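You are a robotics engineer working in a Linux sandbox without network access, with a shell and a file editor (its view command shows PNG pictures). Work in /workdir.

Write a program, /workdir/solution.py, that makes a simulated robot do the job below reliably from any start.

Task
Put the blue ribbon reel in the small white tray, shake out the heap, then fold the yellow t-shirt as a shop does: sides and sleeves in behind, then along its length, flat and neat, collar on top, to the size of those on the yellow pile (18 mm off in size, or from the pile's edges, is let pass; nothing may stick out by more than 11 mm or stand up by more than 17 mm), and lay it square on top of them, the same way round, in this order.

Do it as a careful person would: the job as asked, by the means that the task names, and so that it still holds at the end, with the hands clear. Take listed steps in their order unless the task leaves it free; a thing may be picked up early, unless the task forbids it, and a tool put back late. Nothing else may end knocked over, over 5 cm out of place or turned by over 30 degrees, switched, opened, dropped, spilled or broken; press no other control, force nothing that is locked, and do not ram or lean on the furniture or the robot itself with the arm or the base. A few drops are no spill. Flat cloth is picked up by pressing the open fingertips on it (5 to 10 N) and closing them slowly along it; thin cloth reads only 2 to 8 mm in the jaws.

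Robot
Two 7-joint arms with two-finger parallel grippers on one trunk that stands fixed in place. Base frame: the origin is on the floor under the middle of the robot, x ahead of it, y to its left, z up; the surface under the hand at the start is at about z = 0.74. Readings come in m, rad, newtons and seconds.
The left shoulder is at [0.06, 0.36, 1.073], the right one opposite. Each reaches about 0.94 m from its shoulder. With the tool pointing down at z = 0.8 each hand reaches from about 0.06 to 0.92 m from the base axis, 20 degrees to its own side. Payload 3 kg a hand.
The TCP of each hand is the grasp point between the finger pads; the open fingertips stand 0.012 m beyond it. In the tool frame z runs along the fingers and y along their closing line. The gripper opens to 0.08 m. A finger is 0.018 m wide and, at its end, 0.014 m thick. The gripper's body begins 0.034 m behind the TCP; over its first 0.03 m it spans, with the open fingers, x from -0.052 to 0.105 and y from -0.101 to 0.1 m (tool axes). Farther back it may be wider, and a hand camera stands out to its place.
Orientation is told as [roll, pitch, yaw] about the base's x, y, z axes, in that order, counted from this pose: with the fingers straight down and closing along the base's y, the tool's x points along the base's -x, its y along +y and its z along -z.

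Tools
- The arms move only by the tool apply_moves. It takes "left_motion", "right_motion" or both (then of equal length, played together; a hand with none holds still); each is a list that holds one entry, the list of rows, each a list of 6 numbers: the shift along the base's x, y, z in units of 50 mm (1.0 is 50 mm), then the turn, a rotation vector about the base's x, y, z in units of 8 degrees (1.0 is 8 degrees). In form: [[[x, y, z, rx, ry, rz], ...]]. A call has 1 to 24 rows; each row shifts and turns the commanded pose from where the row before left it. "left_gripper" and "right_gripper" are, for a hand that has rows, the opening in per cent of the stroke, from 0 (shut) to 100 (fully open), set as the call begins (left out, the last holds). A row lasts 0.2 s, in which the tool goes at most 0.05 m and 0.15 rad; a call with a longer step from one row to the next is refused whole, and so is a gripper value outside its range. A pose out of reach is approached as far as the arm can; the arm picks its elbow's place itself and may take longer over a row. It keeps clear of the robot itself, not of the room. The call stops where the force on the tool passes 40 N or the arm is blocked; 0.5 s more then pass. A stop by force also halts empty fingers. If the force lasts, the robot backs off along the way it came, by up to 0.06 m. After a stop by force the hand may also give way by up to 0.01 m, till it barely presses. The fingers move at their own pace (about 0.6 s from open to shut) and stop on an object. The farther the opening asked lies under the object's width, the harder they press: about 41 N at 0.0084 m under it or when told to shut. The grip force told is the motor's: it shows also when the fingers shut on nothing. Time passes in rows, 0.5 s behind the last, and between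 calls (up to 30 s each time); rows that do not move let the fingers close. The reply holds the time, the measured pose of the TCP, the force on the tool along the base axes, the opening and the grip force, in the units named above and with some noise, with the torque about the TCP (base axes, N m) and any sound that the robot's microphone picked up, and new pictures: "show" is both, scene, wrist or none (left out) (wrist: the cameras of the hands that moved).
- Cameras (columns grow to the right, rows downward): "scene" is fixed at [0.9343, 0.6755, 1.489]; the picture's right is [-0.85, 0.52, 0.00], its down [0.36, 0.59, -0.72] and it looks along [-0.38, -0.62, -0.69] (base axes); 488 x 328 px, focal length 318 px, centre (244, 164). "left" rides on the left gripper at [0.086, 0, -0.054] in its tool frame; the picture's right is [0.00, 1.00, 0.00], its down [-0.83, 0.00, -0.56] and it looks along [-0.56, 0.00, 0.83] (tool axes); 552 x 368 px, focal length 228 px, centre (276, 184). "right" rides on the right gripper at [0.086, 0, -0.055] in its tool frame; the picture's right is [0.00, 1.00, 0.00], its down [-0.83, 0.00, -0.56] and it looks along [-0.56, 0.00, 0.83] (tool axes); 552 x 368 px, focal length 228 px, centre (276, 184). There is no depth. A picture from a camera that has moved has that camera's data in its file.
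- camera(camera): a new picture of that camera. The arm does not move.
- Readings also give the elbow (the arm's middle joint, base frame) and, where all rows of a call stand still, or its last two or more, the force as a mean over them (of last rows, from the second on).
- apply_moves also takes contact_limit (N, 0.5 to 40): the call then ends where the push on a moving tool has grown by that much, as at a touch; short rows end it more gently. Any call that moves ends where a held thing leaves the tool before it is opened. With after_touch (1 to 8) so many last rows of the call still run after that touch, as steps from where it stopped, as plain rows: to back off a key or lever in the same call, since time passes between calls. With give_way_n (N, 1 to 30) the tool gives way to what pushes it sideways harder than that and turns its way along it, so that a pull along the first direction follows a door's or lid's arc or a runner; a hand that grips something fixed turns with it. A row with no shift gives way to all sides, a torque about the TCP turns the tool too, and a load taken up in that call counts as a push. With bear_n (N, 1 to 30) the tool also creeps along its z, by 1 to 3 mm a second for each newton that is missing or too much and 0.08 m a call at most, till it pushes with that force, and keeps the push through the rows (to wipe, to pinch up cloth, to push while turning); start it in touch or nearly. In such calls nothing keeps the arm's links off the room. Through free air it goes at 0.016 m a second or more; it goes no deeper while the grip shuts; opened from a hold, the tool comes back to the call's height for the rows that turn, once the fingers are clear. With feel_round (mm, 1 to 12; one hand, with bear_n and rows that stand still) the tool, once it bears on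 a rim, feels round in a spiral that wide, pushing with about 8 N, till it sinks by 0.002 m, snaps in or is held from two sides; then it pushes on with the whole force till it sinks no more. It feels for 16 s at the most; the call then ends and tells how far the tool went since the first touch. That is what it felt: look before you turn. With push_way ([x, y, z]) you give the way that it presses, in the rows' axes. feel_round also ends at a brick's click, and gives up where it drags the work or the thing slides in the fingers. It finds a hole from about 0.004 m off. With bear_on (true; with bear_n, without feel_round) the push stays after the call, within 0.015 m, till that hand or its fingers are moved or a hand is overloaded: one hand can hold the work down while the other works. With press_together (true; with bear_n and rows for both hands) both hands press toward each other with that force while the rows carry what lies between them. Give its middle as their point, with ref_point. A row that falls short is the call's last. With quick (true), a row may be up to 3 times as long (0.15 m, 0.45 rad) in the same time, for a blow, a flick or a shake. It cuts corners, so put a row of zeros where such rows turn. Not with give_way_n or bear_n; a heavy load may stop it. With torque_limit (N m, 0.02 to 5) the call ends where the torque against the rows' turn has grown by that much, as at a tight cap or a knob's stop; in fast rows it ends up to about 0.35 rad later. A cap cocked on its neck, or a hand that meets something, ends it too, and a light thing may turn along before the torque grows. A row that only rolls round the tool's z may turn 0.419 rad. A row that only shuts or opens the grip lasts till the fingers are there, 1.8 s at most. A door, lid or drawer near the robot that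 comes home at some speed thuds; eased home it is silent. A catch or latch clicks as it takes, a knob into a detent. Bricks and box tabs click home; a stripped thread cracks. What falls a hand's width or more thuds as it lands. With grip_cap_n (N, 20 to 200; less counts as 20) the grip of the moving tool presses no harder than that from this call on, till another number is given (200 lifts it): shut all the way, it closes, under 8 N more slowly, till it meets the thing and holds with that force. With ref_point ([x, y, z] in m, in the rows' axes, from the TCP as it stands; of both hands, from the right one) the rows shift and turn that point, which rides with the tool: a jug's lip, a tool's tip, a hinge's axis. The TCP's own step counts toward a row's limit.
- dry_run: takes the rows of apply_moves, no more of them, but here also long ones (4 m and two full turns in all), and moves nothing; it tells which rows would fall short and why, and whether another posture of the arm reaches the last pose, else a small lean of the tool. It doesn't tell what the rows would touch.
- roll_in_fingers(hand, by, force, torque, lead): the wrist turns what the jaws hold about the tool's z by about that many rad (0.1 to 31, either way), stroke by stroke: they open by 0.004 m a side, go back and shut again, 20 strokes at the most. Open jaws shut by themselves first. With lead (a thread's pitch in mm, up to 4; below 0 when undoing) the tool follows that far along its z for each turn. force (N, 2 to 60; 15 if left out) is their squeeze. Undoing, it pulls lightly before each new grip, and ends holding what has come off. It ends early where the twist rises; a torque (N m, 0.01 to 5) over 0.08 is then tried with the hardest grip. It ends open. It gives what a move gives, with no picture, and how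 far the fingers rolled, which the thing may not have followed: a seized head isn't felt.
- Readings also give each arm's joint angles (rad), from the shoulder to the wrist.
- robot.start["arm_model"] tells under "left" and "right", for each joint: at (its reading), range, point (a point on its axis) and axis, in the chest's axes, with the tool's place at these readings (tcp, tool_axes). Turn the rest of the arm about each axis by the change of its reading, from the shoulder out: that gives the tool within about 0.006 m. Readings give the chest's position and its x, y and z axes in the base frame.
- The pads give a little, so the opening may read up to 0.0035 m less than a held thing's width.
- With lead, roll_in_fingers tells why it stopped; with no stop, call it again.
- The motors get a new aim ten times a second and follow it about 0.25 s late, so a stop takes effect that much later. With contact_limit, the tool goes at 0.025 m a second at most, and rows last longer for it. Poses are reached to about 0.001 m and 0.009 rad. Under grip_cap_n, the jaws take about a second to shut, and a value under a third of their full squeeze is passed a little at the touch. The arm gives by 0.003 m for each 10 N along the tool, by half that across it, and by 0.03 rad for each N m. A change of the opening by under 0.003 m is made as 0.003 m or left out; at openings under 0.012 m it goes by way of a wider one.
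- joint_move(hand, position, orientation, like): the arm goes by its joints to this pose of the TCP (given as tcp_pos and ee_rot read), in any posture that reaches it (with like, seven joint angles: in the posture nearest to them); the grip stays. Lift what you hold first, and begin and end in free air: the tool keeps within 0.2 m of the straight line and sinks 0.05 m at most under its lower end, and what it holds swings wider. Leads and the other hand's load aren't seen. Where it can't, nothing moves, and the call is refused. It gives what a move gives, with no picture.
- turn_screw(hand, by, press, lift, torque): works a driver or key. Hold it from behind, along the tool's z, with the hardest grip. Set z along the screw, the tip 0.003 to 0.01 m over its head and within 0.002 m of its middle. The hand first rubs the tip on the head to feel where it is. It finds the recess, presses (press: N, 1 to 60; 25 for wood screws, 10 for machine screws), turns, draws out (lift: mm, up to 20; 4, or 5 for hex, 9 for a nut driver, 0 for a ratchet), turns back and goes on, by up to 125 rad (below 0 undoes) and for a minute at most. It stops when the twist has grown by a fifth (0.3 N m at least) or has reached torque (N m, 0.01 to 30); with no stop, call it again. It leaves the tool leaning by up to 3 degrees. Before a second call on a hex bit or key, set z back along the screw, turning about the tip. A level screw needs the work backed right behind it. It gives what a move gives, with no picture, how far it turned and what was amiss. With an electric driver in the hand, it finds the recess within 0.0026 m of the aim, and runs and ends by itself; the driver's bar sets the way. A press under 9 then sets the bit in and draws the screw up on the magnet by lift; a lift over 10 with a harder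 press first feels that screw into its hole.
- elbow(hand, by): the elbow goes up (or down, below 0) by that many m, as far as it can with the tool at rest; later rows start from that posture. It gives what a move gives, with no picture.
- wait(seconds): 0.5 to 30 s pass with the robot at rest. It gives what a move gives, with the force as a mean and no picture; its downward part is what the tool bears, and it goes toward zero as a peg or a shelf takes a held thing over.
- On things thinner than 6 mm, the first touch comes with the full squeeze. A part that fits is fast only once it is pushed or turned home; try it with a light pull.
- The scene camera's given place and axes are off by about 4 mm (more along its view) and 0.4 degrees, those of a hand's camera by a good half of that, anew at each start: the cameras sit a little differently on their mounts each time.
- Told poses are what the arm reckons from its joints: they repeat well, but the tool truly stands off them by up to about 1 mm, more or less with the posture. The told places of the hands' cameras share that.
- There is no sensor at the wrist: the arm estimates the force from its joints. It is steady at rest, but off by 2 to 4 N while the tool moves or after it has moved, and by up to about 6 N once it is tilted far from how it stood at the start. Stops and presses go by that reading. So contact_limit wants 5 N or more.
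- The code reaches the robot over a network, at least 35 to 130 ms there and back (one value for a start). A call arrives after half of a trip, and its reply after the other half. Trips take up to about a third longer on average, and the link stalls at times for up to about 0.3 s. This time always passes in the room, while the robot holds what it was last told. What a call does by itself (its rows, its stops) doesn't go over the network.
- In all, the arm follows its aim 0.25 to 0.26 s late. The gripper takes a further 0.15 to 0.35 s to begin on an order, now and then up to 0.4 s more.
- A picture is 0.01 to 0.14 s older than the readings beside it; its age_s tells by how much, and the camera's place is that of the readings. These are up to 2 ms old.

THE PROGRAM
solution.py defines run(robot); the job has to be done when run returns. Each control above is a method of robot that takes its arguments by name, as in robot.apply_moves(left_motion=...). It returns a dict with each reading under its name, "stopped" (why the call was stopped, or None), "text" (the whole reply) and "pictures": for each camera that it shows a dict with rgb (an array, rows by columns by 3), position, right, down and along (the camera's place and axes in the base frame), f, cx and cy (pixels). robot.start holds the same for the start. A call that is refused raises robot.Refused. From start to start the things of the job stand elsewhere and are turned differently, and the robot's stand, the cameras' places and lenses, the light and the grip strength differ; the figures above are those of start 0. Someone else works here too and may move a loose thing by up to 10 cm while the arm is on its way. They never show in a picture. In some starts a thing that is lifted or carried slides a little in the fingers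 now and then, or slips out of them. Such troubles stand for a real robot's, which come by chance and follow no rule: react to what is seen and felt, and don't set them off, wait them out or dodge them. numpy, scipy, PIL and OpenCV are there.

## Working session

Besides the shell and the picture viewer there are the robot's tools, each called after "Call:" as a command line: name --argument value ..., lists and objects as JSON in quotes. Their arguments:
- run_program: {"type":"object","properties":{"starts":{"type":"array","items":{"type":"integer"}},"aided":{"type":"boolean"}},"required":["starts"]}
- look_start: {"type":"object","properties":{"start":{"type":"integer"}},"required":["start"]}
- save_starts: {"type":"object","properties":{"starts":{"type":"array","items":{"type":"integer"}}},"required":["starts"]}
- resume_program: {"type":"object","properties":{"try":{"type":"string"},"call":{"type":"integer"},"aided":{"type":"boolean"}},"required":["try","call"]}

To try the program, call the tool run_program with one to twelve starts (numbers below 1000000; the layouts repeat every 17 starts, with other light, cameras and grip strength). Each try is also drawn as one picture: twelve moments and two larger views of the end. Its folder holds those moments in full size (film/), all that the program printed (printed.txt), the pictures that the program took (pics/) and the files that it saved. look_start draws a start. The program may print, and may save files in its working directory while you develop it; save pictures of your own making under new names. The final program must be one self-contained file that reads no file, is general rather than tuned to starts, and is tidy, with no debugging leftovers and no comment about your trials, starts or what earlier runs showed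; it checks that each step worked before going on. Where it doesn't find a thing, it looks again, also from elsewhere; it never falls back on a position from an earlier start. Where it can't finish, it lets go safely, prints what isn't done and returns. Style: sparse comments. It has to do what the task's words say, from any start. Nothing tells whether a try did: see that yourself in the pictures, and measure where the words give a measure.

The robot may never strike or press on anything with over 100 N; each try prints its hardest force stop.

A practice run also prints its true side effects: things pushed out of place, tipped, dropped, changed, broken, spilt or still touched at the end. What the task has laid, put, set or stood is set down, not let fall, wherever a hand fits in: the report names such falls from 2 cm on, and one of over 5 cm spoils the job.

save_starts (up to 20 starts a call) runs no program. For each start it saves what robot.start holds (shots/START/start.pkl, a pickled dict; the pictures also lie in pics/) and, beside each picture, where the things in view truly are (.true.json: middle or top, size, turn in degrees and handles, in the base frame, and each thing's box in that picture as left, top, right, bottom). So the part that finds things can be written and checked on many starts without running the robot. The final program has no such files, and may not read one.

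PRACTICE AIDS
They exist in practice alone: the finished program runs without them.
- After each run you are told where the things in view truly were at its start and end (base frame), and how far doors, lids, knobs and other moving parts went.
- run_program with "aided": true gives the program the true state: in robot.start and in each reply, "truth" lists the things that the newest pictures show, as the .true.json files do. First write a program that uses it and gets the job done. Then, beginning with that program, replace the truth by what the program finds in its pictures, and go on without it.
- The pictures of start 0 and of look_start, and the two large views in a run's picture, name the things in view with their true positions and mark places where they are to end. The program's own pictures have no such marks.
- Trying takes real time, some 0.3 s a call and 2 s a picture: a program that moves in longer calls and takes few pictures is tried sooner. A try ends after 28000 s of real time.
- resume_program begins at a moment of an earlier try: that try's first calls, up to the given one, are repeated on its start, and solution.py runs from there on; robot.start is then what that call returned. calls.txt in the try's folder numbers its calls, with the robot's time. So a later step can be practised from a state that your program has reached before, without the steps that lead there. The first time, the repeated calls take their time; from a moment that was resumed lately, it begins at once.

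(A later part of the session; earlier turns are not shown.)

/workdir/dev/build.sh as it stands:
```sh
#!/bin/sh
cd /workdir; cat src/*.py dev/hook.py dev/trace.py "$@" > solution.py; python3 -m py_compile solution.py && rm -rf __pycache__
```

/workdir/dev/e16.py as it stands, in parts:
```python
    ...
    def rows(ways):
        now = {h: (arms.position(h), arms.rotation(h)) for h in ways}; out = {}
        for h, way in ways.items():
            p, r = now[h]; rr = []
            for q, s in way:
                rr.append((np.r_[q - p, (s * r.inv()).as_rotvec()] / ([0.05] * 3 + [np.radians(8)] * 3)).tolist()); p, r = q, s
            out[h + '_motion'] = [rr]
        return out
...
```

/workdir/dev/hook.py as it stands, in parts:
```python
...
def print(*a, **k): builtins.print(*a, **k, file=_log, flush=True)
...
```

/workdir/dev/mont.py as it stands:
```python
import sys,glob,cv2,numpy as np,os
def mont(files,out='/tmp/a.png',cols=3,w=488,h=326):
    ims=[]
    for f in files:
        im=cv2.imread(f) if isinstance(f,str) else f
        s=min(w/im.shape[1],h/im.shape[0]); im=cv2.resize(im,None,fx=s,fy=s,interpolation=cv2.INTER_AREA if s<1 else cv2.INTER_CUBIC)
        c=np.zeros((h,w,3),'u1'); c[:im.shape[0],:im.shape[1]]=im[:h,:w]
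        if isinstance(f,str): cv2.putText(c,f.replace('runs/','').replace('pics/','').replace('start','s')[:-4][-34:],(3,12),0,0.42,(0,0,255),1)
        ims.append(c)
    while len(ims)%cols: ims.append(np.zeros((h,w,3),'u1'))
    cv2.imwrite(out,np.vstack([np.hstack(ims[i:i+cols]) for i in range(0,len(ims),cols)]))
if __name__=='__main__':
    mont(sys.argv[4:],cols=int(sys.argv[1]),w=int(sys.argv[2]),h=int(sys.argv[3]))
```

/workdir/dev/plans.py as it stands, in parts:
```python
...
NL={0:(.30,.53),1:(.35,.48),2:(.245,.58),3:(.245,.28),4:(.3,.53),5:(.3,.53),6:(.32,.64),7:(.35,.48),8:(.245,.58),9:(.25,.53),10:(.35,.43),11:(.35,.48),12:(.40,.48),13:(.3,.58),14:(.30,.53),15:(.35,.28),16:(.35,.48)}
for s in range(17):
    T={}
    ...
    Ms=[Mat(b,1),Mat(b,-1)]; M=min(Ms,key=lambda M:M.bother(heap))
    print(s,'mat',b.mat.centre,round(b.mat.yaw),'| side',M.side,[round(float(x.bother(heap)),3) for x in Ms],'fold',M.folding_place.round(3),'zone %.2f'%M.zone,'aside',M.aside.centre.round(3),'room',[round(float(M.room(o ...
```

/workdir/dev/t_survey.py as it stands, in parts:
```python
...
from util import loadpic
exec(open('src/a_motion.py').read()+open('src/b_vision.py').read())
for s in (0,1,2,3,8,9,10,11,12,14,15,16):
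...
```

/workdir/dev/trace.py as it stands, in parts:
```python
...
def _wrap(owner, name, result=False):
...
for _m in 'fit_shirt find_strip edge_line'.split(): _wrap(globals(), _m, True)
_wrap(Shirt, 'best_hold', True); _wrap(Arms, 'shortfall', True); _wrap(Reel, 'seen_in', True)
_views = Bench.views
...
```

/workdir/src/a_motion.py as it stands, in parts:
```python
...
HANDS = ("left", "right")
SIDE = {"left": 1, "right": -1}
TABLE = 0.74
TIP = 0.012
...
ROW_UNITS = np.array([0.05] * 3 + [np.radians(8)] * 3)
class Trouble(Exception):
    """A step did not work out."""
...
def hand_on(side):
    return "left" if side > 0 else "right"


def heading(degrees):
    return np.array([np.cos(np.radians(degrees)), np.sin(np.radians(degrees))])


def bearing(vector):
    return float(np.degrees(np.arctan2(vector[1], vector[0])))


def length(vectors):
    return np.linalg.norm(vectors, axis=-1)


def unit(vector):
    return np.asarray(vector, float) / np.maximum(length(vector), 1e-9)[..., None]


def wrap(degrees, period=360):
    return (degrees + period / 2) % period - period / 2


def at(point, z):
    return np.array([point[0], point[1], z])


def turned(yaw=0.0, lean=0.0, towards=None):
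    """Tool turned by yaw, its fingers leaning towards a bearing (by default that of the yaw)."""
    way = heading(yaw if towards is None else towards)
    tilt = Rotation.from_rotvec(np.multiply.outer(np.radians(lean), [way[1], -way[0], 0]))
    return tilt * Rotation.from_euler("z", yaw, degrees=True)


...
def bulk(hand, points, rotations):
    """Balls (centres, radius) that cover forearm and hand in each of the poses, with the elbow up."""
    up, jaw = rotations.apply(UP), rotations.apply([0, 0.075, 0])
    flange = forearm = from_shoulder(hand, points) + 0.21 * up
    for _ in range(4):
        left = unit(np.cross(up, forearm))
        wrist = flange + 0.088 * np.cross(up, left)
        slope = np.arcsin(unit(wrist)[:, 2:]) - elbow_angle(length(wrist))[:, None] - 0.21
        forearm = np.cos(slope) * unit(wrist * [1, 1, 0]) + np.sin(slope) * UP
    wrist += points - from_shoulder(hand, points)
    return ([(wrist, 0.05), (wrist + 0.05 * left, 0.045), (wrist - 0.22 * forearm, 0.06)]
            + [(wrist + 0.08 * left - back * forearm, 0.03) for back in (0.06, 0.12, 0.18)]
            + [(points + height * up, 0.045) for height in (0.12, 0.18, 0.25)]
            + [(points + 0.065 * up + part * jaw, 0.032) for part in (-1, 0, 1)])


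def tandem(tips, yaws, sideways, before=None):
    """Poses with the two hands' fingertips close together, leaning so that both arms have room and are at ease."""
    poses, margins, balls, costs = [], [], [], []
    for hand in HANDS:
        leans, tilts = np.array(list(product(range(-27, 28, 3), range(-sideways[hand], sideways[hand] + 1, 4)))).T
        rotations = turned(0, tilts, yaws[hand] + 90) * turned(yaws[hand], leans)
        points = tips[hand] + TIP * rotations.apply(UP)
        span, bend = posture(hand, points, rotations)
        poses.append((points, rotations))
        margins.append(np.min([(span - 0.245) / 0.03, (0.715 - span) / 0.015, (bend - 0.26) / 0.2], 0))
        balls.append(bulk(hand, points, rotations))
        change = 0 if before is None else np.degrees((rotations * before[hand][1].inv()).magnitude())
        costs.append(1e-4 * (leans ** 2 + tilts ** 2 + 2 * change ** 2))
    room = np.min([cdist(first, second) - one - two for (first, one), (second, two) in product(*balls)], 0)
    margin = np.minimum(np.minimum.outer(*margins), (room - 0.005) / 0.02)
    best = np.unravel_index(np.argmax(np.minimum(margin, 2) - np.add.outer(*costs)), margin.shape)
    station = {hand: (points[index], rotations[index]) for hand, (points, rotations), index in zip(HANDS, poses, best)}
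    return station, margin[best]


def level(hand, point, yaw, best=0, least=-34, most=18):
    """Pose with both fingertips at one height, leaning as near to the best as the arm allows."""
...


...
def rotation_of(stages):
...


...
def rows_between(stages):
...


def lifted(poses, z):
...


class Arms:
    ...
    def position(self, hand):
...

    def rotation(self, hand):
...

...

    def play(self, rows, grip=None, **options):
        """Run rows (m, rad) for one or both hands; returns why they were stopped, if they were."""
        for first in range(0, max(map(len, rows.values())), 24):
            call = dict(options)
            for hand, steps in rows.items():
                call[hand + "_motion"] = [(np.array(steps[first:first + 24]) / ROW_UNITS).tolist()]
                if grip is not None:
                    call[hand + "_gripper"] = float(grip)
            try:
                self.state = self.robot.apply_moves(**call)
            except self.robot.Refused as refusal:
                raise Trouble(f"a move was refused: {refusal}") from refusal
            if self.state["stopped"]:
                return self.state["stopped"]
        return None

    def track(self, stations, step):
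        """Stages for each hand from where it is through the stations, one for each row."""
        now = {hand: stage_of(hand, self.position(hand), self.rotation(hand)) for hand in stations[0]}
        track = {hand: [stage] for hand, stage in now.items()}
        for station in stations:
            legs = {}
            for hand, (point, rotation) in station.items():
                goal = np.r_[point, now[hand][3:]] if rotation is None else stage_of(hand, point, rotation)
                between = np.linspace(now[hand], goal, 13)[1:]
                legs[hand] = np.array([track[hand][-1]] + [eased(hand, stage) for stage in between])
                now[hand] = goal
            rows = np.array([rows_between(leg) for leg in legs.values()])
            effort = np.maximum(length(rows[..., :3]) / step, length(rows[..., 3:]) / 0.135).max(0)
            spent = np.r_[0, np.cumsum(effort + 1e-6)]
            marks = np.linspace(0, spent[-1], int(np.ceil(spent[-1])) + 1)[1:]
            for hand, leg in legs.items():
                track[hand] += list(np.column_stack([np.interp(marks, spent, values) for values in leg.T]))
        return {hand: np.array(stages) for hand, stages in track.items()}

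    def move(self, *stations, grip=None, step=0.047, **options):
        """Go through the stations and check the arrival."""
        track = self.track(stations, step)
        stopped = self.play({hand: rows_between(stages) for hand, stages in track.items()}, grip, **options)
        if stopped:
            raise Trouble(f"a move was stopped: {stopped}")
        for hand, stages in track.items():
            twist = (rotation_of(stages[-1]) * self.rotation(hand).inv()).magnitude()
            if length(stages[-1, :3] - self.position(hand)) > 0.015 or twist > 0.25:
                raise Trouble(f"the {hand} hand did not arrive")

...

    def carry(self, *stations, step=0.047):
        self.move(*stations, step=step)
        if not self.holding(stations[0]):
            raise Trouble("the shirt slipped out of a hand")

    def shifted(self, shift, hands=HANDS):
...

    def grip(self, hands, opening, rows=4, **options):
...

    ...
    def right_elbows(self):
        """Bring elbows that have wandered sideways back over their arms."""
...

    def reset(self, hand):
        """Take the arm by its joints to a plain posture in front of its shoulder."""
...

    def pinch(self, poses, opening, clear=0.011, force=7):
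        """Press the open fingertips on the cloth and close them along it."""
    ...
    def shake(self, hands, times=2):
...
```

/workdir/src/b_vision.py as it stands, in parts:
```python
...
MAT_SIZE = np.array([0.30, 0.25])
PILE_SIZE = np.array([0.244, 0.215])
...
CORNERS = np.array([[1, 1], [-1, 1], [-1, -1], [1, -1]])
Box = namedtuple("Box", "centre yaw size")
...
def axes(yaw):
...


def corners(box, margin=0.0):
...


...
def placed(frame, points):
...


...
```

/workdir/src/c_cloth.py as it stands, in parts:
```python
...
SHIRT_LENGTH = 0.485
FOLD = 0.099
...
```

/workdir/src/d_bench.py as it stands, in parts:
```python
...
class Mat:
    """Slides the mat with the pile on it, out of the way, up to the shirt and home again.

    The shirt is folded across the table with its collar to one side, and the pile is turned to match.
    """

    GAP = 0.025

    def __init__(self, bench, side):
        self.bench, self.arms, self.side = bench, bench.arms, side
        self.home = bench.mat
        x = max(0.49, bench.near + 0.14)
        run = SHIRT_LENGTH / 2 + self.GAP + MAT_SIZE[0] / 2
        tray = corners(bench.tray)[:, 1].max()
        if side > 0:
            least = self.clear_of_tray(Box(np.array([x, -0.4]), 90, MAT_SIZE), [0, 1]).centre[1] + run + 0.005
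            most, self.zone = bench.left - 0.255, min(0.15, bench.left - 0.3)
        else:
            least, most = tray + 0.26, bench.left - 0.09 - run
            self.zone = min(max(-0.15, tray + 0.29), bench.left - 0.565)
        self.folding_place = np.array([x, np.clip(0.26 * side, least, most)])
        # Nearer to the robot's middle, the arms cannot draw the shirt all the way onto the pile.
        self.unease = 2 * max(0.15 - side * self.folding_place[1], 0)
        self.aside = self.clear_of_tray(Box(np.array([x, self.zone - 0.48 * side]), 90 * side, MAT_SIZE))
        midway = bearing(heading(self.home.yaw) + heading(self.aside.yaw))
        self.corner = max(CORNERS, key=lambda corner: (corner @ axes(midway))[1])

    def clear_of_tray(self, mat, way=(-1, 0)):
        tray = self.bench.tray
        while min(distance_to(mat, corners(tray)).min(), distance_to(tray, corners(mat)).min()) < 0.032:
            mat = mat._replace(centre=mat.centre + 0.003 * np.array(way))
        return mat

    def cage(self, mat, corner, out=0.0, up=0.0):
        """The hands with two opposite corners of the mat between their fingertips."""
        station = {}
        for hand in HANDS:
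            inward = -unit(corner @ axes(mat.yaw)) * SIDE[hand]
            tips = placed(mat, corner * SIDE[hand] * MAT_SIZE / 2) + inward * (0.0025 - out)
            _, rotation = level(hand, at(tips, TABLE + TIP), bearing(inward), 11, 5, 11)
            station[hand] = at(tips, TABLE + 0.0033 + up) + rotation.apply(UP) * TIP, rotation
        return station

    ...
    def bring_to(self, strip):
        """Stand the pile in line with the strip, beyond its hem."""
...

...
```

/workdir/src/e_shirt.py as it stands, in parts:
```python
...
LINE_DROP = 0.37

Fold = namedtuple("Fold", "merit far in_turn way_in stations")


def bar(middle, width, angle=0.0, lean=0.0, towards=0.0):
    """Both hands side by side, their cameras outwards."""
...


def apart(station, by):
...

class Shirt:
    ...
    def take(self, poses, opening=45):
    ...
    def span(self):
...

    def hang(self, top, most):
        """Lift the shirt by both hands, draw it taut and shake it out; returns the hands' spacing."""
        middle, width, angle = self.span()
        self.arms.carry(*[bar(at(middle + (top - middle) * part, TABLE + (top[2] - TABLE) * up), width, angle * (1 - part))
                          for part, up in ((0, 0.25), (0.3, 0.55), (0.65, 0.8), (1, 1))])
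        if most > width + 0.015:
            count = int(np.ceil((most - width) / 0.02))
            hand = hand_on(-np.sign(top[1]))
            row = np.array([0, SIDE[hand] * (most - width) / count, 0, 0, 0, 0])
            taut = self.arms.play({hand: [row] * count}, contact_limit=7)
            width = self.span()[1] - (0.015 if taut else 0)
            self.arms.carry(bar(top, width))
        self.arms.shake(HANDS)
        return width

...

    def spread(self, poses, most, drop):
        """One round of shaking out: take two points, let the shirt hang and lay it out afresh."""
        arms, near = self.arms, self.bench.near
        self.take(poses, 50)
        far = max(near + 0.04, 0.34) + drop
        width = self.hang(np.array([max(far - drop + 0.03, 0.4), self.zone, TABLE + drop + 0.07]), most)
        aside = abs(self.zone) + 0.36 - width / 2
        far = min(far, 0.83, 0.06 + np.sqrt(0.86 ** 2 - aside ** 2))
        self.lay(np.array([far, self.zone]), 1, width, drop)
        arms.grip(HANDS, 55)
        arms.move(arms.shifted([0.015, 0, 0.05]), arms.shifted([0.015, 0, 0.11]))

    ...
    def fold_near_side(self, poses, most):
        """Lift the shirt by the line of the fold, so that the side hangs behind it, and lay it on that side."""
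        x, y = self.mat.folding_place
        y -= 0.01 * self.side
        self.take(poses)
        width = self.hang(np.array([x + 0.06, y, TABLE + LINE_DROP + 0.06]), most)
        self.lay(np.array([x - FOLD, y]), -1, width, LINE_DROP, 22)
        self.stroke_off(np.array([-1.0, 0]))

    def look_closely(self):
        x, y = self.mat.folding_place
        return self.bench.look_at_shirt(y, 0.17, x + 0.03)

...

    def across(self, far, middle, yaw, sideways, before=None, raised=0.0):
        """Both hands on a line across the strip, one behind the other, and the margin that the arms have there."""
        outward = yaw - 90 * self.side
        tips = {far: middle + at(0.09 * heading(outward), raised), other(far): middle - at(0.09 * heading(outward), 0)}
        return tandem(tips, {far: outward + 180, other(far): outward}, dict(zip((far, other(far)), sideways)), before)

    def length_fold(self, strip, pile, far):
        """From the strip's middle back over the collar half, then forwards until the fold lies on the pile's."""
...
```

```bash
cd /workdir && python3 - <<'E'
import re
p='src/a_motion.py'; s=open(p).read()
old=s[s.index("    return ([(wrist, 0.05), (wrist + 0.05 * left"):s.index("def tandem")]
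new='''    return ([(wrist, 0.05), (wrist + 0.06 * left, 0.05), (points + 0.07 * up, 0.04)]
            + [(wrist - back * forearm, 0.06) for back in (0.22, 0.3)]
            + [(wrist + 0.08 * left - back * forearm, 0.032) for back in (0.06, 0.12, 0.18)]
            + [(points + height * up, 0.045) for height in (0.12, 0.18, 0.25)]
            + [(points + 0.07 * up + end * jaw, 0.056) for end in (-1, 1)])


'''
open(p,'w').write(s.replace(old,new))
E
cat > dev/tmap3.py <<'E'
exec(open('/workdir/dev/off.py').read())
class A:
    def shortfall(s,*a): return 0
class M: zone=0
class B: arms=A()
np.set_printoptions(precision=1,suppress=True,linewidth=220)
def margins(side,x,y,alpha,far):
    m=M(); m.side=side; sh=Shirt(B(),m); out=[]
    ac=sh.across
    def spy(*a,**k):
        r=ac(*a,**k); out.append(r[1]); return r
    sh.across=spy
    yaw=side*(90-alpha); strip=Box(np.array([x,y]),yaw,np.array([.485,.21])); pile=Box(placed(strip,[-0.4175,0]),yaw,PILE_SIZE)
    f=sh.length_fold(strip,pile,far)
    return out[0],f.merit,np.array(out[-10:])
if __name__=='__main__':
  for side in (1,-1):
    far=hand_on(-side)
    for xm in (0.41,0.46,0.51,0.56):
      for alpha in (0,8,16,24):
        x=xm+0.4175*np.sin(np.radians(alpha))
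        r=[margins(side,x,side*y,alpha,far) for y in (0.08,0.12,0.16,0.2,0.24,0.28)]
        print('side',side,'mat x',xm,'alpha %2d strip x %.3f'%(alpha,x),' '.join('%5.1f(%4.1f,%d)'%(b,a,c.argmin()) for a,b,c in r),flush=True)
E
time python3 dev/tmap3.py
```

```text
side 1 mat x 0.41 alpha  0 strip x 0.410   1.5( 1.0,9)   1.4( 0.8,0)   1.4( 0.7,0)   1.3( 0.6,2)   1.3(-0.1,0)   0.9(-0.5,0)
side 1 mat x 0.41 alpha  8 strip x 0.468   2.0( 1.4,0)   2.0( 1.3,0)   1.9( 1.0,0)   1.8( 0.5,0)   1.6( 0.1,3)   1.1(-0.4,3)
side 1 mat x 0.41 alpha 16 strip x 0.525   1.5( 1.5,0)   2.0( 1.4,1)   2.0( 0.8,1)   2.0( 0.4,3)   1.6(-0.2,0)  -0.5(-0.9,3)
side 1 mat x 0.41 alpha 24 strip x 0.580   1.5( 1.5,0)   2.0( 1.1,6)   2.0( 0.8,3)   1.3( 0.2,3)  -0.6(-0.6,3)  -2.6(-2.2,3)
side 1 mat x 0.46 alpha  0 strip x 0.460   0.6( 1.0,9)   1.9( 0.8,0)   1.7( 0.7,0)   1.6( 0.1,0)   1.2(-0.6,0)   0.3(-0.9,3)
side 1 mat x 0.46 alpha  8 strip x 0.518   2.0( 1.2,1)   2.0( 0.9,6)   2.0( 0.4,0)   1.5(-0.0,3)   0.7(-0.6,3)  -0.2(-1.2,3)
side 1 mat x 0.46 alpha 16 strip x 0.575   2.0( 1.1,2)   2.0( 0.6,3)   1.6( 0.3,3)   1.3(-0.2,3)  -0.5(-1.0,3)  -2.5(-2.0,3)
side 1 mat x 0.46 alpha 24 strip x 0.630   1.9( 0.7,3)   1.5( 0.4,3)   0.8( 0.0,3)  -1.0(-0.7,3)  -2.9(-2.4,3)  -4.8(-4.3,3)
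side 1 mat x 0.51 alpha  0 strip x 0.510  -0.4( 0.8,9)   1.9( 0.5,0)   1.7( 0.1,0)   1.2(-0.5,3)   0.4(-1.0,3)  -0.6(-1.6,3)
side 1 mat x 0.51 alpha  8 strip x 0.568   1.5( 0.6,9)   2.0( 0.2,5)   1.3(-0.0,3)   0.4(-0.6,3)  -0.2(-1.4,3)  -2.2(-1.8,3)
side 1 mat x 0.51 alpha 16 strip x 0.625   1.9( 0.4,3)   1.1( 0.1,3)   0.6(-0.4,3)  -0.8(-1.0,3)  -2.7(-2.2,3)  -4.7(-4.2,3)
side 1 mat x 0.51 alpha 24 strip x 0.680   0.6( 0.1,3)  -0.0(-0.5,3)  -1.7(-1.2,3)  -3.4(-2.9,3)  -5.2(-4.7,3)  -7.1(-6.6,3)
side 1 mat x 0.56 alpha  0 strip x 0.560  -1.6( 0.3,9)   0.8(-0.2,9)   1.1(-0.6,0)   0.5(-1.0,3)  -0.5(-1.7,3)  -1.9(-2.0,3)
side 1 mat x 0.56 alpha  8 strip x 0.618   0.3( 0.0,9)   1.1(-0.3,3)   0.1(-0.9,3)  -0.6(-1.5,3)  -2.4(-2.0,3)  -4.4(-3.9,3)
side 1 mat x 0.56 alpha 16 strip x 0.675   0.6(-0.1,3)  -0.4(-0.7,3)  -1.5(-1.3,3)  -3.2(-2.8,3)  -5.0(-4.5,3)  -6.9(-6.4,3)
side 1 mat x 0.56 alpha 24 strip x 0.730  -1.2(-1.0,3)  -2.7(-2.2,3)  -4.3(-3.8,3)  -5.9(-5.4,3)  -7.7(-7.1,3)  -9.5(-8.9,3)
side -1 mat x 0.41 alpha  0 strip x 0.410   1.5( 1.9,9)   1.8( 1.8,0)   1.6( 1.6,0)   1.8( 1.5,3)   1.6( 0.9,3)   1.1( 0.3,3)
side -1 mat x 0.41 alpha  8 strip x 0.468   2.0( 2.2,9)   2.0( 2.0,0)   1.9( 1.9,0)   2.0( 1.4,7)   2.0( 0.9,1)   1.3( 0.4,3)
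side -1 mat x 0.41 alpha 16 strip x 0.525   2.0( 2.2,5)   2.0( 2.2,6)   1.8( 1.8,0)   2.0( 1.4,3)   1.5( 0.7,3)  -0.5(-0.4,3)
side -1 mat x 0.41 alpha 24 strip x 0.580   2.0( 2.4,9)   1.9( 1.9,0)   1.7( 1.7,0)   1.3( 0.8,3)  -0.6(-0.3,3)  -2.6(-2.2,3)
side -1 mat x 0.46 alpha  0 strip x 0.460   0.6( 2.0,9)   1.9( 1.9,0)   2.0( 1.4,1)   2.0( 1.3,2)   1.7( 0.8,3)   1.2( 0.3,3)
side -1 mat x 0.46 alpha  8 strip x 0.518   2.1( 2.2,1)   1.8( 1.8,0)   1.5( 1.5,0)   2.0( 1.0,2)   1.4( 0.6,3)  -0.2(-0.4,3)
side -1 mat x 0.46 alpha 16 strip x 0.575   1.9( 1.9,0)   1.7( 1.7,0)   2.0( 1.3,3)   1.4( 0.7,3)  -0.5(-0.3,3)  -2.5(-2.0,3)
side -1 mat x 0.46 alpha 24 strip x 0.630   1.9( 1.9,0)   2.0( 1.4,3)   0.8( 0.6,3)  -1.0(-0.5,3)  -2.9(-2.4,3)  -4.8(-4.3,3)
side -1 mat x 0.51 alpha  0 strip x 0.510  -0.4( 2.1,9)   1.6( 1.6,0)   2.0( 1.2,9)   2.0( 0.9,3)   1.6( 0.5,3)   0.1(-0.4,3)
side -1 mat x 0.51 alpha  8 strip x 0.568   1.5( 1.7,9)   2.0( 1.3,2)   1.9( 1.2,3)   1.4( 0.6,3)  -0.2(-0.3,3)  -2.2(-1.8,3)
side -1 mat x 0.51 alpha 16 strip x 0.625   1.6( 1.6,0)   2.0( 1.2,4)   1.0( 0.6,3)  -0.8(-0.4,3)  -2.7(-2.2,3)  -4.7(-4.2,3)
side -1 mat x 0.51 alpha 24 strip x 0.680   1.4( 1.2,3)  -0.0( 0.3,3)  -1.7(-1.2,3)  -3.4(-2.9,3)  -5.2(-4.7,3)  -7.1(-6.6,3)
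side -1 mat x 0.56 alpha  0 strip x 0.560  -1.6( 1.5,9)   0.8( 1.3,9)   1.9( 0.8,3)   1.3( 0.4,3)   0.2(-0.1,3)  -1.9(-1.5,3)
side -1 mat x 0.56 alpha  8 strip x 0.618   0.3( 1.2,9)   1.7( 1.0,3)   1.2( 0.5,3)  -0.5(-0.2,3)  -2.4(-2.0,3)  -4.4(-3.9,3)
side -1 mat x 0.56 alpha 16 strip x 0.675   1.6( 1.0,3)   0.2( 0.3,3)  -1.5(-1.0,3)  -3.2(-2.8,3)  -5.0(-4.5,3)  -6.9(-6.4,3)
side -1 mat x 0.56 alpha 24 strip x 0.730  -1.2(-0.8,3)  -2.7(-2.2,3)  -4.3(-3.8,3)  -5.9(-5.4,3)  -7.7(-7.1,3)  -9.5(-8.9,3)
real	1m37.746s
user	1m7.608s
sys	0m30.307s
```

```bash
cd /workdir && python3 - <<'E'
def sub(p,old,new,count=1):
    s=open(p).read(); assert s.count(old)>=1,(p,old); open(p,'w').write(s.replace(old,new,count))
def cut(p,a,b,new):
    s=open(p).read(); i=s.index(a); j=s.index(b,i); open(p,'w').write(s[:i]+new+s[j:])
A,D,S='src/a_motion.py','src/d_bench.py','src/e_shirt.py'
sub(A,"import re\n","")
cut(A,"    def play(self","    def track(self",'''    def play(self, rows, grip=None, **options):
        """Run rows (m, rad) for one or both hands; returns why they were stopped, if they were."""
        for hand, steps in rows.items():
            options[hand + "_motion"] = [(np.array(steps) / ROW_UNITS).tolist()]
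            if grip is not None:
                options[hand + "_gripper"] = float(grip)
        try:
            self.state = self.robot.apply_moves(**options)
        except self.robot.Refused as refusal:
            raise Trouble(f"a move was refused: {refusal}") from refusal
        return self.state["stopped"]

''')
cut(A,"    def move(self","    def carry(self",'''    def move(self, *stations, grip=None, step=0.047):
        """Go through the stations and check the arrival."""
        track = self.track(stations, step)
        for first in range(0, max(map(len, track.values())) - 1, 24):
            part = {hand: stages[first:first + 25] for hand, stages in track.items()}
            stopped = self.play({hand: rows_between(stages) for hand, stages in part.items()}, grip)
            if stopped:
                raise Trouble(f"a move was stopped: {stopped}")
            for hand, stages in part.items():
                twist = (rotation_of(stages[-1]) * self.rotation(hand).inv()).magnitude()
                if length(stages[-1, :3] - self.position(hand)) > 0.015 or twist > 0.25:
                    raise Trouble(f"the {hand} hand did not arrive")

''')
cut(D,"    GAP = 0.025","    def clear_of_tray",'''    GAP = 0.025
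    SLANT = 7

    def __init__(self, bench, side):
        self.bench, self.arms, self.side = bench, bench.arms, side
        self.home = bench.mat
        yaw, x = (90 - self.SLANT) * side, max(0.44, bench.near + 0.125)
        run = (SHIRT_LENGTH / 2 + self.GAP + MAT_SIZE[0] / 2) * heading(yaw)
        tray = corners(bench.tray)[:, 1].max()
        if side > 0:
            y, self.zone = min(0.14, bench.left - 0.255), min(0.15, bench.left - 0.3)
        else:
            y = min(max(-0.14, tray + 0.26), bench.left - 0.08 + run[1])
            self.zone = min(max(-0.15, tray + 0.29), bench.left - 0.565)
        in_line = self.clear_of_tray(Box(np.array([x, y - run[1]]), yaw, MAT_SIZE))
        self.folding_place = in_line.centre + run
        # Nearer to the robot's middle, the arms cannot draw the shirt all the way onto the pile.
        self.unease = 2 * max(0.14 - side * y, 0)
        self.aside = self.clear_of_tray(Box(np.array([x, self.zone - 0.48 * side]), yaw, MAT_SIZE))
        midway = bearing(heading(self.home.yaw) + heading(yaw))
        self.corner = max(CORNERS, key=lambda corner: (corner @ axes(midway))[1])

''')
sub(D,"(0.0025 - out)","(0.0035 - out)")
sub(D,"bearing(inward), 11, 5, 11)","bearing(inward), 6, 2, 10)")
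sub(D,"TABLE + 0.0033 + up","TABLE + 0.0037 + up")
sub(D,"The shirt is folded across the table with its collar to one side, and the pile is turned to match.","The shirt is folded across the table, at a slight slant, with its collar to one side;\n    the pile is turned to match.")
sub(S,'''Fold = namedtuple("Fold", "merit far in_turn way_in stations")

''','')
cut(S,"    def hang(self","    def spread(self",'''    def hang(self, top, most, angle=0.0):
        """Lift the shirt by both hands, draw it taut and shake it out; returns the hands' spacing."""
        middle, width, first = self.span()
        self.arms.carry(*[bar(at(middle + (top - middle) * part, TABLE + (top[2] - TABLE) * up), width,
                              first + (angle - first) * part) for part, up in ((0, 0.25), (0.3, 0.55), (0.65, 0.8), (1, 1))])
        if most > width + 0.015:
            count = int(np.ceil((most - width) / 0.02))
            hand = hand_on(-np.sign(top[1]))
            row = np.r_[heading(angle + 90) * SIDE[hand] * (most - width) / count, 0, 0, 0, 0]
            taut = self.arms.play({hand: [row] * count}, contact_limit=7)
            width = self.span()[1] - (0.015 if taut else 0)
            self.arms.carry(bar(top, width, angle))
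        self.arms.shake(HANDS)
        return width

    def lay(self, first, end, width, drop, angle=0.0, lean=0):
        """Draw the hanging shirt down onto the table, on the way from the first point to the end."""
        top, way = TABLE + drop + 0.025, unit(end - first)
        self.arms.carry(*[bar(at(first, top), width, angle)] * 5, step=0.04)
        self.arms.carry(bar(at(first + (end - first) * 0.6, top - 0.67 * (top - 0.785)), width, angle),
                        bar(at(end - 0.04 * way, TABLE + 0.045), width, angle, lean / 2, bearing(-way)),
                        bar(at(end, TABLE + 0.03), width, angle, lean, bearing(-way)), step=0.035)

    def stroke_off(self, way):
        """Let go of a fold, stroking it outwards."""
        arms = self.arms
        arms.grip(HANDS, 30)
        upright = {hand: (arms.position(hand) + at(way * 0.02, 0.11), turned(-90 * SIDE[hand])) for hand in HANDS}
        arms.move(arms.shifted(at(way * 0.04, 0)), arms.shifted(at(way * 0.045, 0.035)), upright, step=0.03)

''')
sub(S,"self.lay(np.array([far, self.zone]), 1, width, drop)","self.lay(np.array([max(0.27, far - drop - 0.04), self.zone]), np.array([far, self.zone]), width, drop)")
cut(S,"        x, y = self.mat.folding_place\n        y -= 0.01","    def look_closely",'''        angle = -self.mat.SLANT * self.side
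        way = heading(angle)
        end = self.mat.folding_place - FOLD * way - [0, 0.01 * self.side]
        self.take(poses)
        width = self.hang(at(end + 0.16 * way, TABLE + LINE_DROP + 0.06), most, angle)
        self.lay(end + min(LINE_DROP + 0.04, 0.86 - end[0]) * way, end, width, LINE_DROP, angle, 22)
        self.stroke_off(-way)

''')
s=open(S).read()
s=s[:s.index("    def across(self")]+'''    def across(self, middle, yaw, sideways, before=None, raised=0.0):
        """Both hands on a line across the strip, one behind the other, and the margin that the arms have there."""
        far, near, outward = hand_on(-self.side), hand_on(self.side), yaw - 90 * self.side
        tips = {far: middle + at(0.09 * heading(outward), raised), near: middle - at(0.09 * heading(outward), 0)}
        return tandem(tips, {far: outward + 180, near: outward}, {far: sideways[0], near: sideways[1]}, before)

    def take_middle(self, strip):
        """Pinch both edges of the strip, the far one first where the arms are in each other's way; returns the poses."""
        arms, far, near = self.arms, hand_on(-self.side), hand_on(self.side)
        station, margin = self.across(at(strip.centre, TABLE), strip.yaw, (0, 0))
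        poses = station
        arms.move(apart(lifted(station, 1.0), 0.16), grip=55)
        arms.right_elbows()
        if margin < 1:
            station, _ = self.across(at(strip.centre, TABLE), strip.yaw, (24, 0), raised=0.022)
            outward = strip.yaw - 90 * self.side
            arms.pinch({far: level(far, at(strip.centre + 0.09 * heading(outward), TABLE + TIP), outward + 180, 10)},
                       55, clear=0.016)
            arms.carry({far: station[far]}, step=0.02)
            poses = {near: station[near]}
        arms.move(apart(lifted(poses, 0.9), 0.13), lifted(poses, 0.87))
        arms.pinch(poses, 55, clear=0.016)
        return station

    def length_fold(self, strip, pile, first):
        """From the strip's middle back over the collar half, then forwards until the fold lies on the pile's."""
        end = placed(pile, [0.012 - PILE_SIZE[0] / 2, 0])
        run, turn = length(end - strip.centre), wrap(pile.yaw - strip.yaw)
        stations = [first]
        for way, height, sideways in ((-0.005, 0.038, 24), (-0.05, 0.108, 28), (-0.1, 0.158, 28), (-0.03, 0.163, 28),
                                      (0.09, 0.148, 24), (0.18, 0.116, 20), (0.3, 0.11, 16), (run - 0.06, 0.1, 16),
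                                      (run, 0.08, 16)):
            part = np.clip((way - 0.05) / 0.2, 0, 1)
            point = (1 - part) * placed(strip, [-way, 0]) + part * (end + heading(pile.yaw) * (run - way))
            stations.append(self.across(at(point, TABLE + height), strip.yaw + turn * part, [sideways] * 2, stations[-1])[0])
        return stations[1:]

    def fold_onto_pile(self, strip):
        """Fold the strip along its length, the hem half under, and draw it onto the pile."""
        arms = self.arms
        self.mat.bring_to(strip)
        pile = self.bench.pile
        for hand in (hand_on(self.side), hand_on(-self.side)):
            arms.reset(hand)
        arms.carry(*self.length_fold(strip, pile, self.take_middle(strip)), step=0.028)
        arms.grip(HANDS, 40)
        onward = -0.02 * heading(pile.yaw)
        clear = arms.shifted(at(onward, 0.09))
        arms.move(arms.shifted(at(onward, 0.005)), clear, step=0.03)
        arms.move(apart(clear, 0.14))
'''
open(S,'w').write(s)
sub('dev/trace.py'," _wrap(Arms, 'shortfall', True);"," _wrap(Shirt, 'across', True);")
E
cat > dev/plans2.py <<'E'
exec(open('/workdir/dev/plans.py').read().split("    print(s,")[0].replace("for s in range(17):","def setup(s):")+"    return b,M\n")
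np.set_printoptions(precision=1,suppress=True,linewidth=220)
for s in (0,1,2,3,9,10,12,15):
    b,M=setup(s); sh=Shirt(b,M); res=[]
    for dx,dy,da in ((0,0,0),(0.012,0.015,-2),(0.012,-0.015,2),(-0.012,0.015,2),(0.012,0.015,2)):
        out=[]; ac=Shirt.across
        def spy(*a,**k):
            r=ac(sh,*a,**k); out.append(r[1]); return r
        sh.across=spy
        yaw=M.side*(90-M.SLANT+da); strip=Box(M.folding_place+[dx,dy*M.side],yaw,np.array([.485,.21])); pile=M.clear_of_tray(Box(placed(strip,[-0.4175,0]),yaw,MAT_SIZE))
        st,m=sh.across(at(strip.centre,TABLE),yaw,(0,0))
        if m<1: st,_=sh.across(at(strip.centre,TABLE),yaw,(24,0),raised=.022)
        sh.length_fold(strip,pile,st); res.append('%.1f/%.1f@%d'%(m,min(out[-10:]),np.argmin(out[-10:])))
    print(s,M.side,M.folding_place.round(3).tolist(),res,flush=True)
E
python3 dev/plans.py; python3 dev/plans2.py
```

```text
0 mat [0.525 0.065] -3 | side 1 [0.0, 0.074] fold [0.491 0.14 ] zone 0.15 aside [ 0.44 -0.33] room [0.07, 0.13, 0.13] stretch [0.99, 1.0, 1.0] 
1 mat [0.582 0.033] 14 | side 1 [0.0, 0.05] fold [0.526 0.14 ] zone 0.15 aside [ 0.475 -0.33 ] room [0.03, 0.1, 0.1] stretch [0.99, 1.009, 1.009] 
2 mat [0.48  0.142] 2 | side 1 [0.0, 0.138] fold [0.491 0.14 ] zone 0.15 aside [ 0.428 -0.33 ] room [0.02] stretch [0.99] 
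3 mat [ 0.468 -0.206] 18 | side -1 [0.23, 0.05] fold [ 0.491 -0.214] zone -0.28 aside [0.44  0.195] room [0.0, -0.01, 0.0] stretch [0.99, 1.003, 1.021] (array([ 0.44, -0.54]), np.float64(0.18400040060008277))
4 mat [0.526 0.087] 12 | side 1 [0.0, 0.075] fold [0.491 0.14 ] zone 0.15 aside [ 0.44 -0.33] room [0.04, 0.1, 0.1] stretch [0.99, 1.0, 1.0] 
5 mat [0.556 0.129] -7 | side 1 [0.0, 0.05] fold [0.491 0.14 ] zone 0.15 aside [ 0.44 -0.33] room [0.01, 0.07, 0.07] stretch [0.99, 1.0, 1.0] 
6 mat [0.537 0.222] 0 | side 1 [0.0, 0.29] fold [0.496 0.14 ] zone 0.15 aside [ 0.445 -0.33 ] room [0.01, 0.07] stretch [0.99, 1.018] 
7 mat [0.583 0.083] -10 | side 1 [0.0, 0.05] fold [0.526 0.14 ] zone 0.15 aside [ 0.475 -0.33 ] room [0.02, 0.07, 0.07] stretch [0.99, 1.0, 1.0] 
8 mat [0.469 0.182] -9 | side 1 [0.0, 0.091] fold [0.476 0.14 ] zone 0.15 aside [ 0.416 -0.33 ] room [0.02] stretch [0.99] 
9 mat [0.463 0.105] -4 | side -1 [0.092, 0.011] fold [ 0.491 -0.134] zone -0.10 aside [0.44  0.376] room [0.07, 0.03] stretch [1.015, 1.017] 
10 mat [0.621 0.025] -23 | side 1 [0.0, 0.05] fold [0.526 0.14 ] zone 0.13 aside [ 0.475 -0.35 ] room [0.11] stretch [1.0] 
11 mat [0.611 0.093] -10 | side 1 [0.0, 0.05] fold [0.526 0.14 ] zone 0.15 aside [ 0.475 -0.33 ] room [0.0, 0.06, 0.06] stretch [0.99, 1.0, 1.023] 
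12 mat [0.61  0.097] 19 | side -1 [0.14, 0.0] fold [ 0.576 -0.14 ] zone -0.15 aside [0.525 0.33 ] room [0.06] stretch [1.0] 
13 mat [0.55  0.201] -8 | side 1 [0.0, 0.061] fold [0.491 0.14 ] zone 0.15 aside [ 0.44 -0.33] room [-0.0, 0.06, 0.06] stretch [0.99, 1.0, 1.015] 
14 mat [0.546 0.091] -15 | side 1 [0.0, 0.0] fold [0.491 0.14 ] zone 0.15 aside [ 0.44 -0.33] room [0.08, 0.13, 0.13] stretch [0.99, 1.0, 1.0] 
15 mat [ 0.581 -0.152] -1 | side -1 [0.23, 0.05] fold [ 0.526 -0.214] zone -0.28 aside [0.475 0.195] room [0.0, -0.04, -0.04] stretch [0.99, 1.024, 1.024] (array([ 0.56, -0.5 ]), np.float64(0.22))
16 mat [ 0.599 -0.003] 26 | side 1 [0.0, 0.05] fold [0.526 0.14 ] zone 0.15 aside [ 0.475 -0.33 ] room [0.05] stretch [0.99] 
0 1 [0.491, 0.14] ['1.0/1.0@0', '0.7/2.0@3', '0.8/2.0@0', '0.8/2.0@0', '0.5/2.0@0']
1 1 [0.526, 0.14] ['0.5/2.0@2', '0.3/2.0@1', '0.3/2.0@0', '0.4/2.0@0', '0.1/1.7@0']
2 1 [0.491, 0.14] ['1.0/1.0@0', '0.7/2.0@3', '0.8/2.0@0', '0.8/2.0@0', '0.5/2.0@0']
3 -1 [0.491, -0.214] ['1.2/1.2@0', '0.9/2.0@3', '1.0/2.0@3', '1.0/1.0@0', '0.8/2.0@0']
9 -1 [0.491, -0.134] ['1.9/1.9@0', '1.8/1.8@0', '1.9/1.9@0', '1.6/1.6@0', '1.5/1.5@0']
10 1 [0.526, 0.14] ['0.5/2.0@2', '0.3/2.0@1', '0.3/2.0@0', '0.4/2.0@0', '0.1/1.7@0']
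12 -1 [0.576, -0.14] ['1.1/1.1@0', '1.0/1.9@3', '1.1/1.1@0', '1.1/1.1@0', '0.7/1.8@3']
15 -1 [0.526, -0.214] ['0.9/2.0@6', '0.6/1.4@3', '0.8/2.0@7', '0.7/1.9@3', '0.5/1.3@3']
```

```bash
cd /workdir && sh dev/build.sh
```

```text
(no output)
```

Call:
run_program --starts '[1,12]' --aided true

```text
start 1: the program ran to its end; ended at 480 s after 211 calls; force stops 0; side effects: none; picture: runs/035_start1/film.png
truly, at the start (base frame, m): blue ribbon reel middle [0.514, 0.015, 0.8], turned -76.0 degrees; small white tray top [0.73, -0.496, 0.744], turned -74.0 degrees; yellow t-shirt middle [0.808, 0.372, 0.775], its own corners (two of the hem, then the upper outer ends) [[0.869, 0.394, 0.741], [0.816, 0.349, 0.741], [0.704, 0.387, 0.742], [0.785, 0.412, 0.741]], the middle of its top edge [0.793, 0.394, 0.817], 17% lying open; folded yellow t-shirt middle [0.578, 0.032, 0.779], turned -75.0 degrees; folded yellow t-shirt middle [0.586, 0.041, 0.758], turned -76.0 degrees; grey pile mat middle [0.582, 0.033, 0.744], turned -76.0 degrees
truly, at the end (base frame, m): blue ribbon reel middle [0.732, -0.496, 0.755], turned -127.0 degrees; small white tray top [0.73, -0.496, 0.744], turned -74.0 degrees; yellow t-shirt middle [0.561, 0.031, 0.799], its own corners (two of the hem, then the upper outer ends) [[0.654, 0.118, 0.795], [0.683, -0.011, 0.799], [0.604, 0.068, 0.799], [0.615, 0.038, 0.795]], the middle of its top edge [0.672, 0.066, 0.795], 31% lying open; moss disc middle [0.879, 0.03, 1.492], turned -90.0 degrees

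start 12: the program ran to its end; ended at 464 s after 200 calls; force stops 0; side effects: tee board was pushed out of place; picture: runs/035_start12/film.png
truly, at the start (base frame, m): blue ribbon reel middle [0.543, 0.075, 0.8], turned -71.0 degrees; small white tray top [0.768, -0.56, 0.744], turned -106.0 degrees; yellow t-shirt middle [0.654, -0.253, 0.776], its own corners (two of the hem, then the upper outer ends) [[0.581, -0.249, 0.743], [0.666, -0.231, 0.76], [0.67, -0.354, 0.741], [0.6, -0.176, 0.741]], the middle of its top edge [0.747, -0.3, 0.742], 17% lying open; folded yellow t-shirt middle [0.606, 0.095, 0.779], turned -71.0 degrees; folded yellow t-shirt middle [0.613, 0.103, 0.758], turned -72.0 degrees; grey pile mat middle [0.61, 0.097, 0.744], turned -71.0 degrees
truly, at the end (base frame, m): blue ribbon reel middle [0.767, -0.56, 0.755], turned -129.0 degrees; small white tray top [0.769, -0.56, 0.744], turned -106.0 degrees; yellow t-shirt middle [0.578, -0.155, 0.747], its own corners (two of the hem, then the upper outer ends) [[0.592, 0.103, 0.742], [0.49, 0.08, 0.743], [0.622, -0.26, 0.741], [0.555, -0.287, 0.746]], the middle of its top edge [0.604, -0.372, 0.742], 55% lying open; folded yellow t-shirt middle [0.515, 0.287, 0.779], turned -171.0 degrees; grey pile mat middle [0.516, 0.283, 0.744], turned -172.0 degrees
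```

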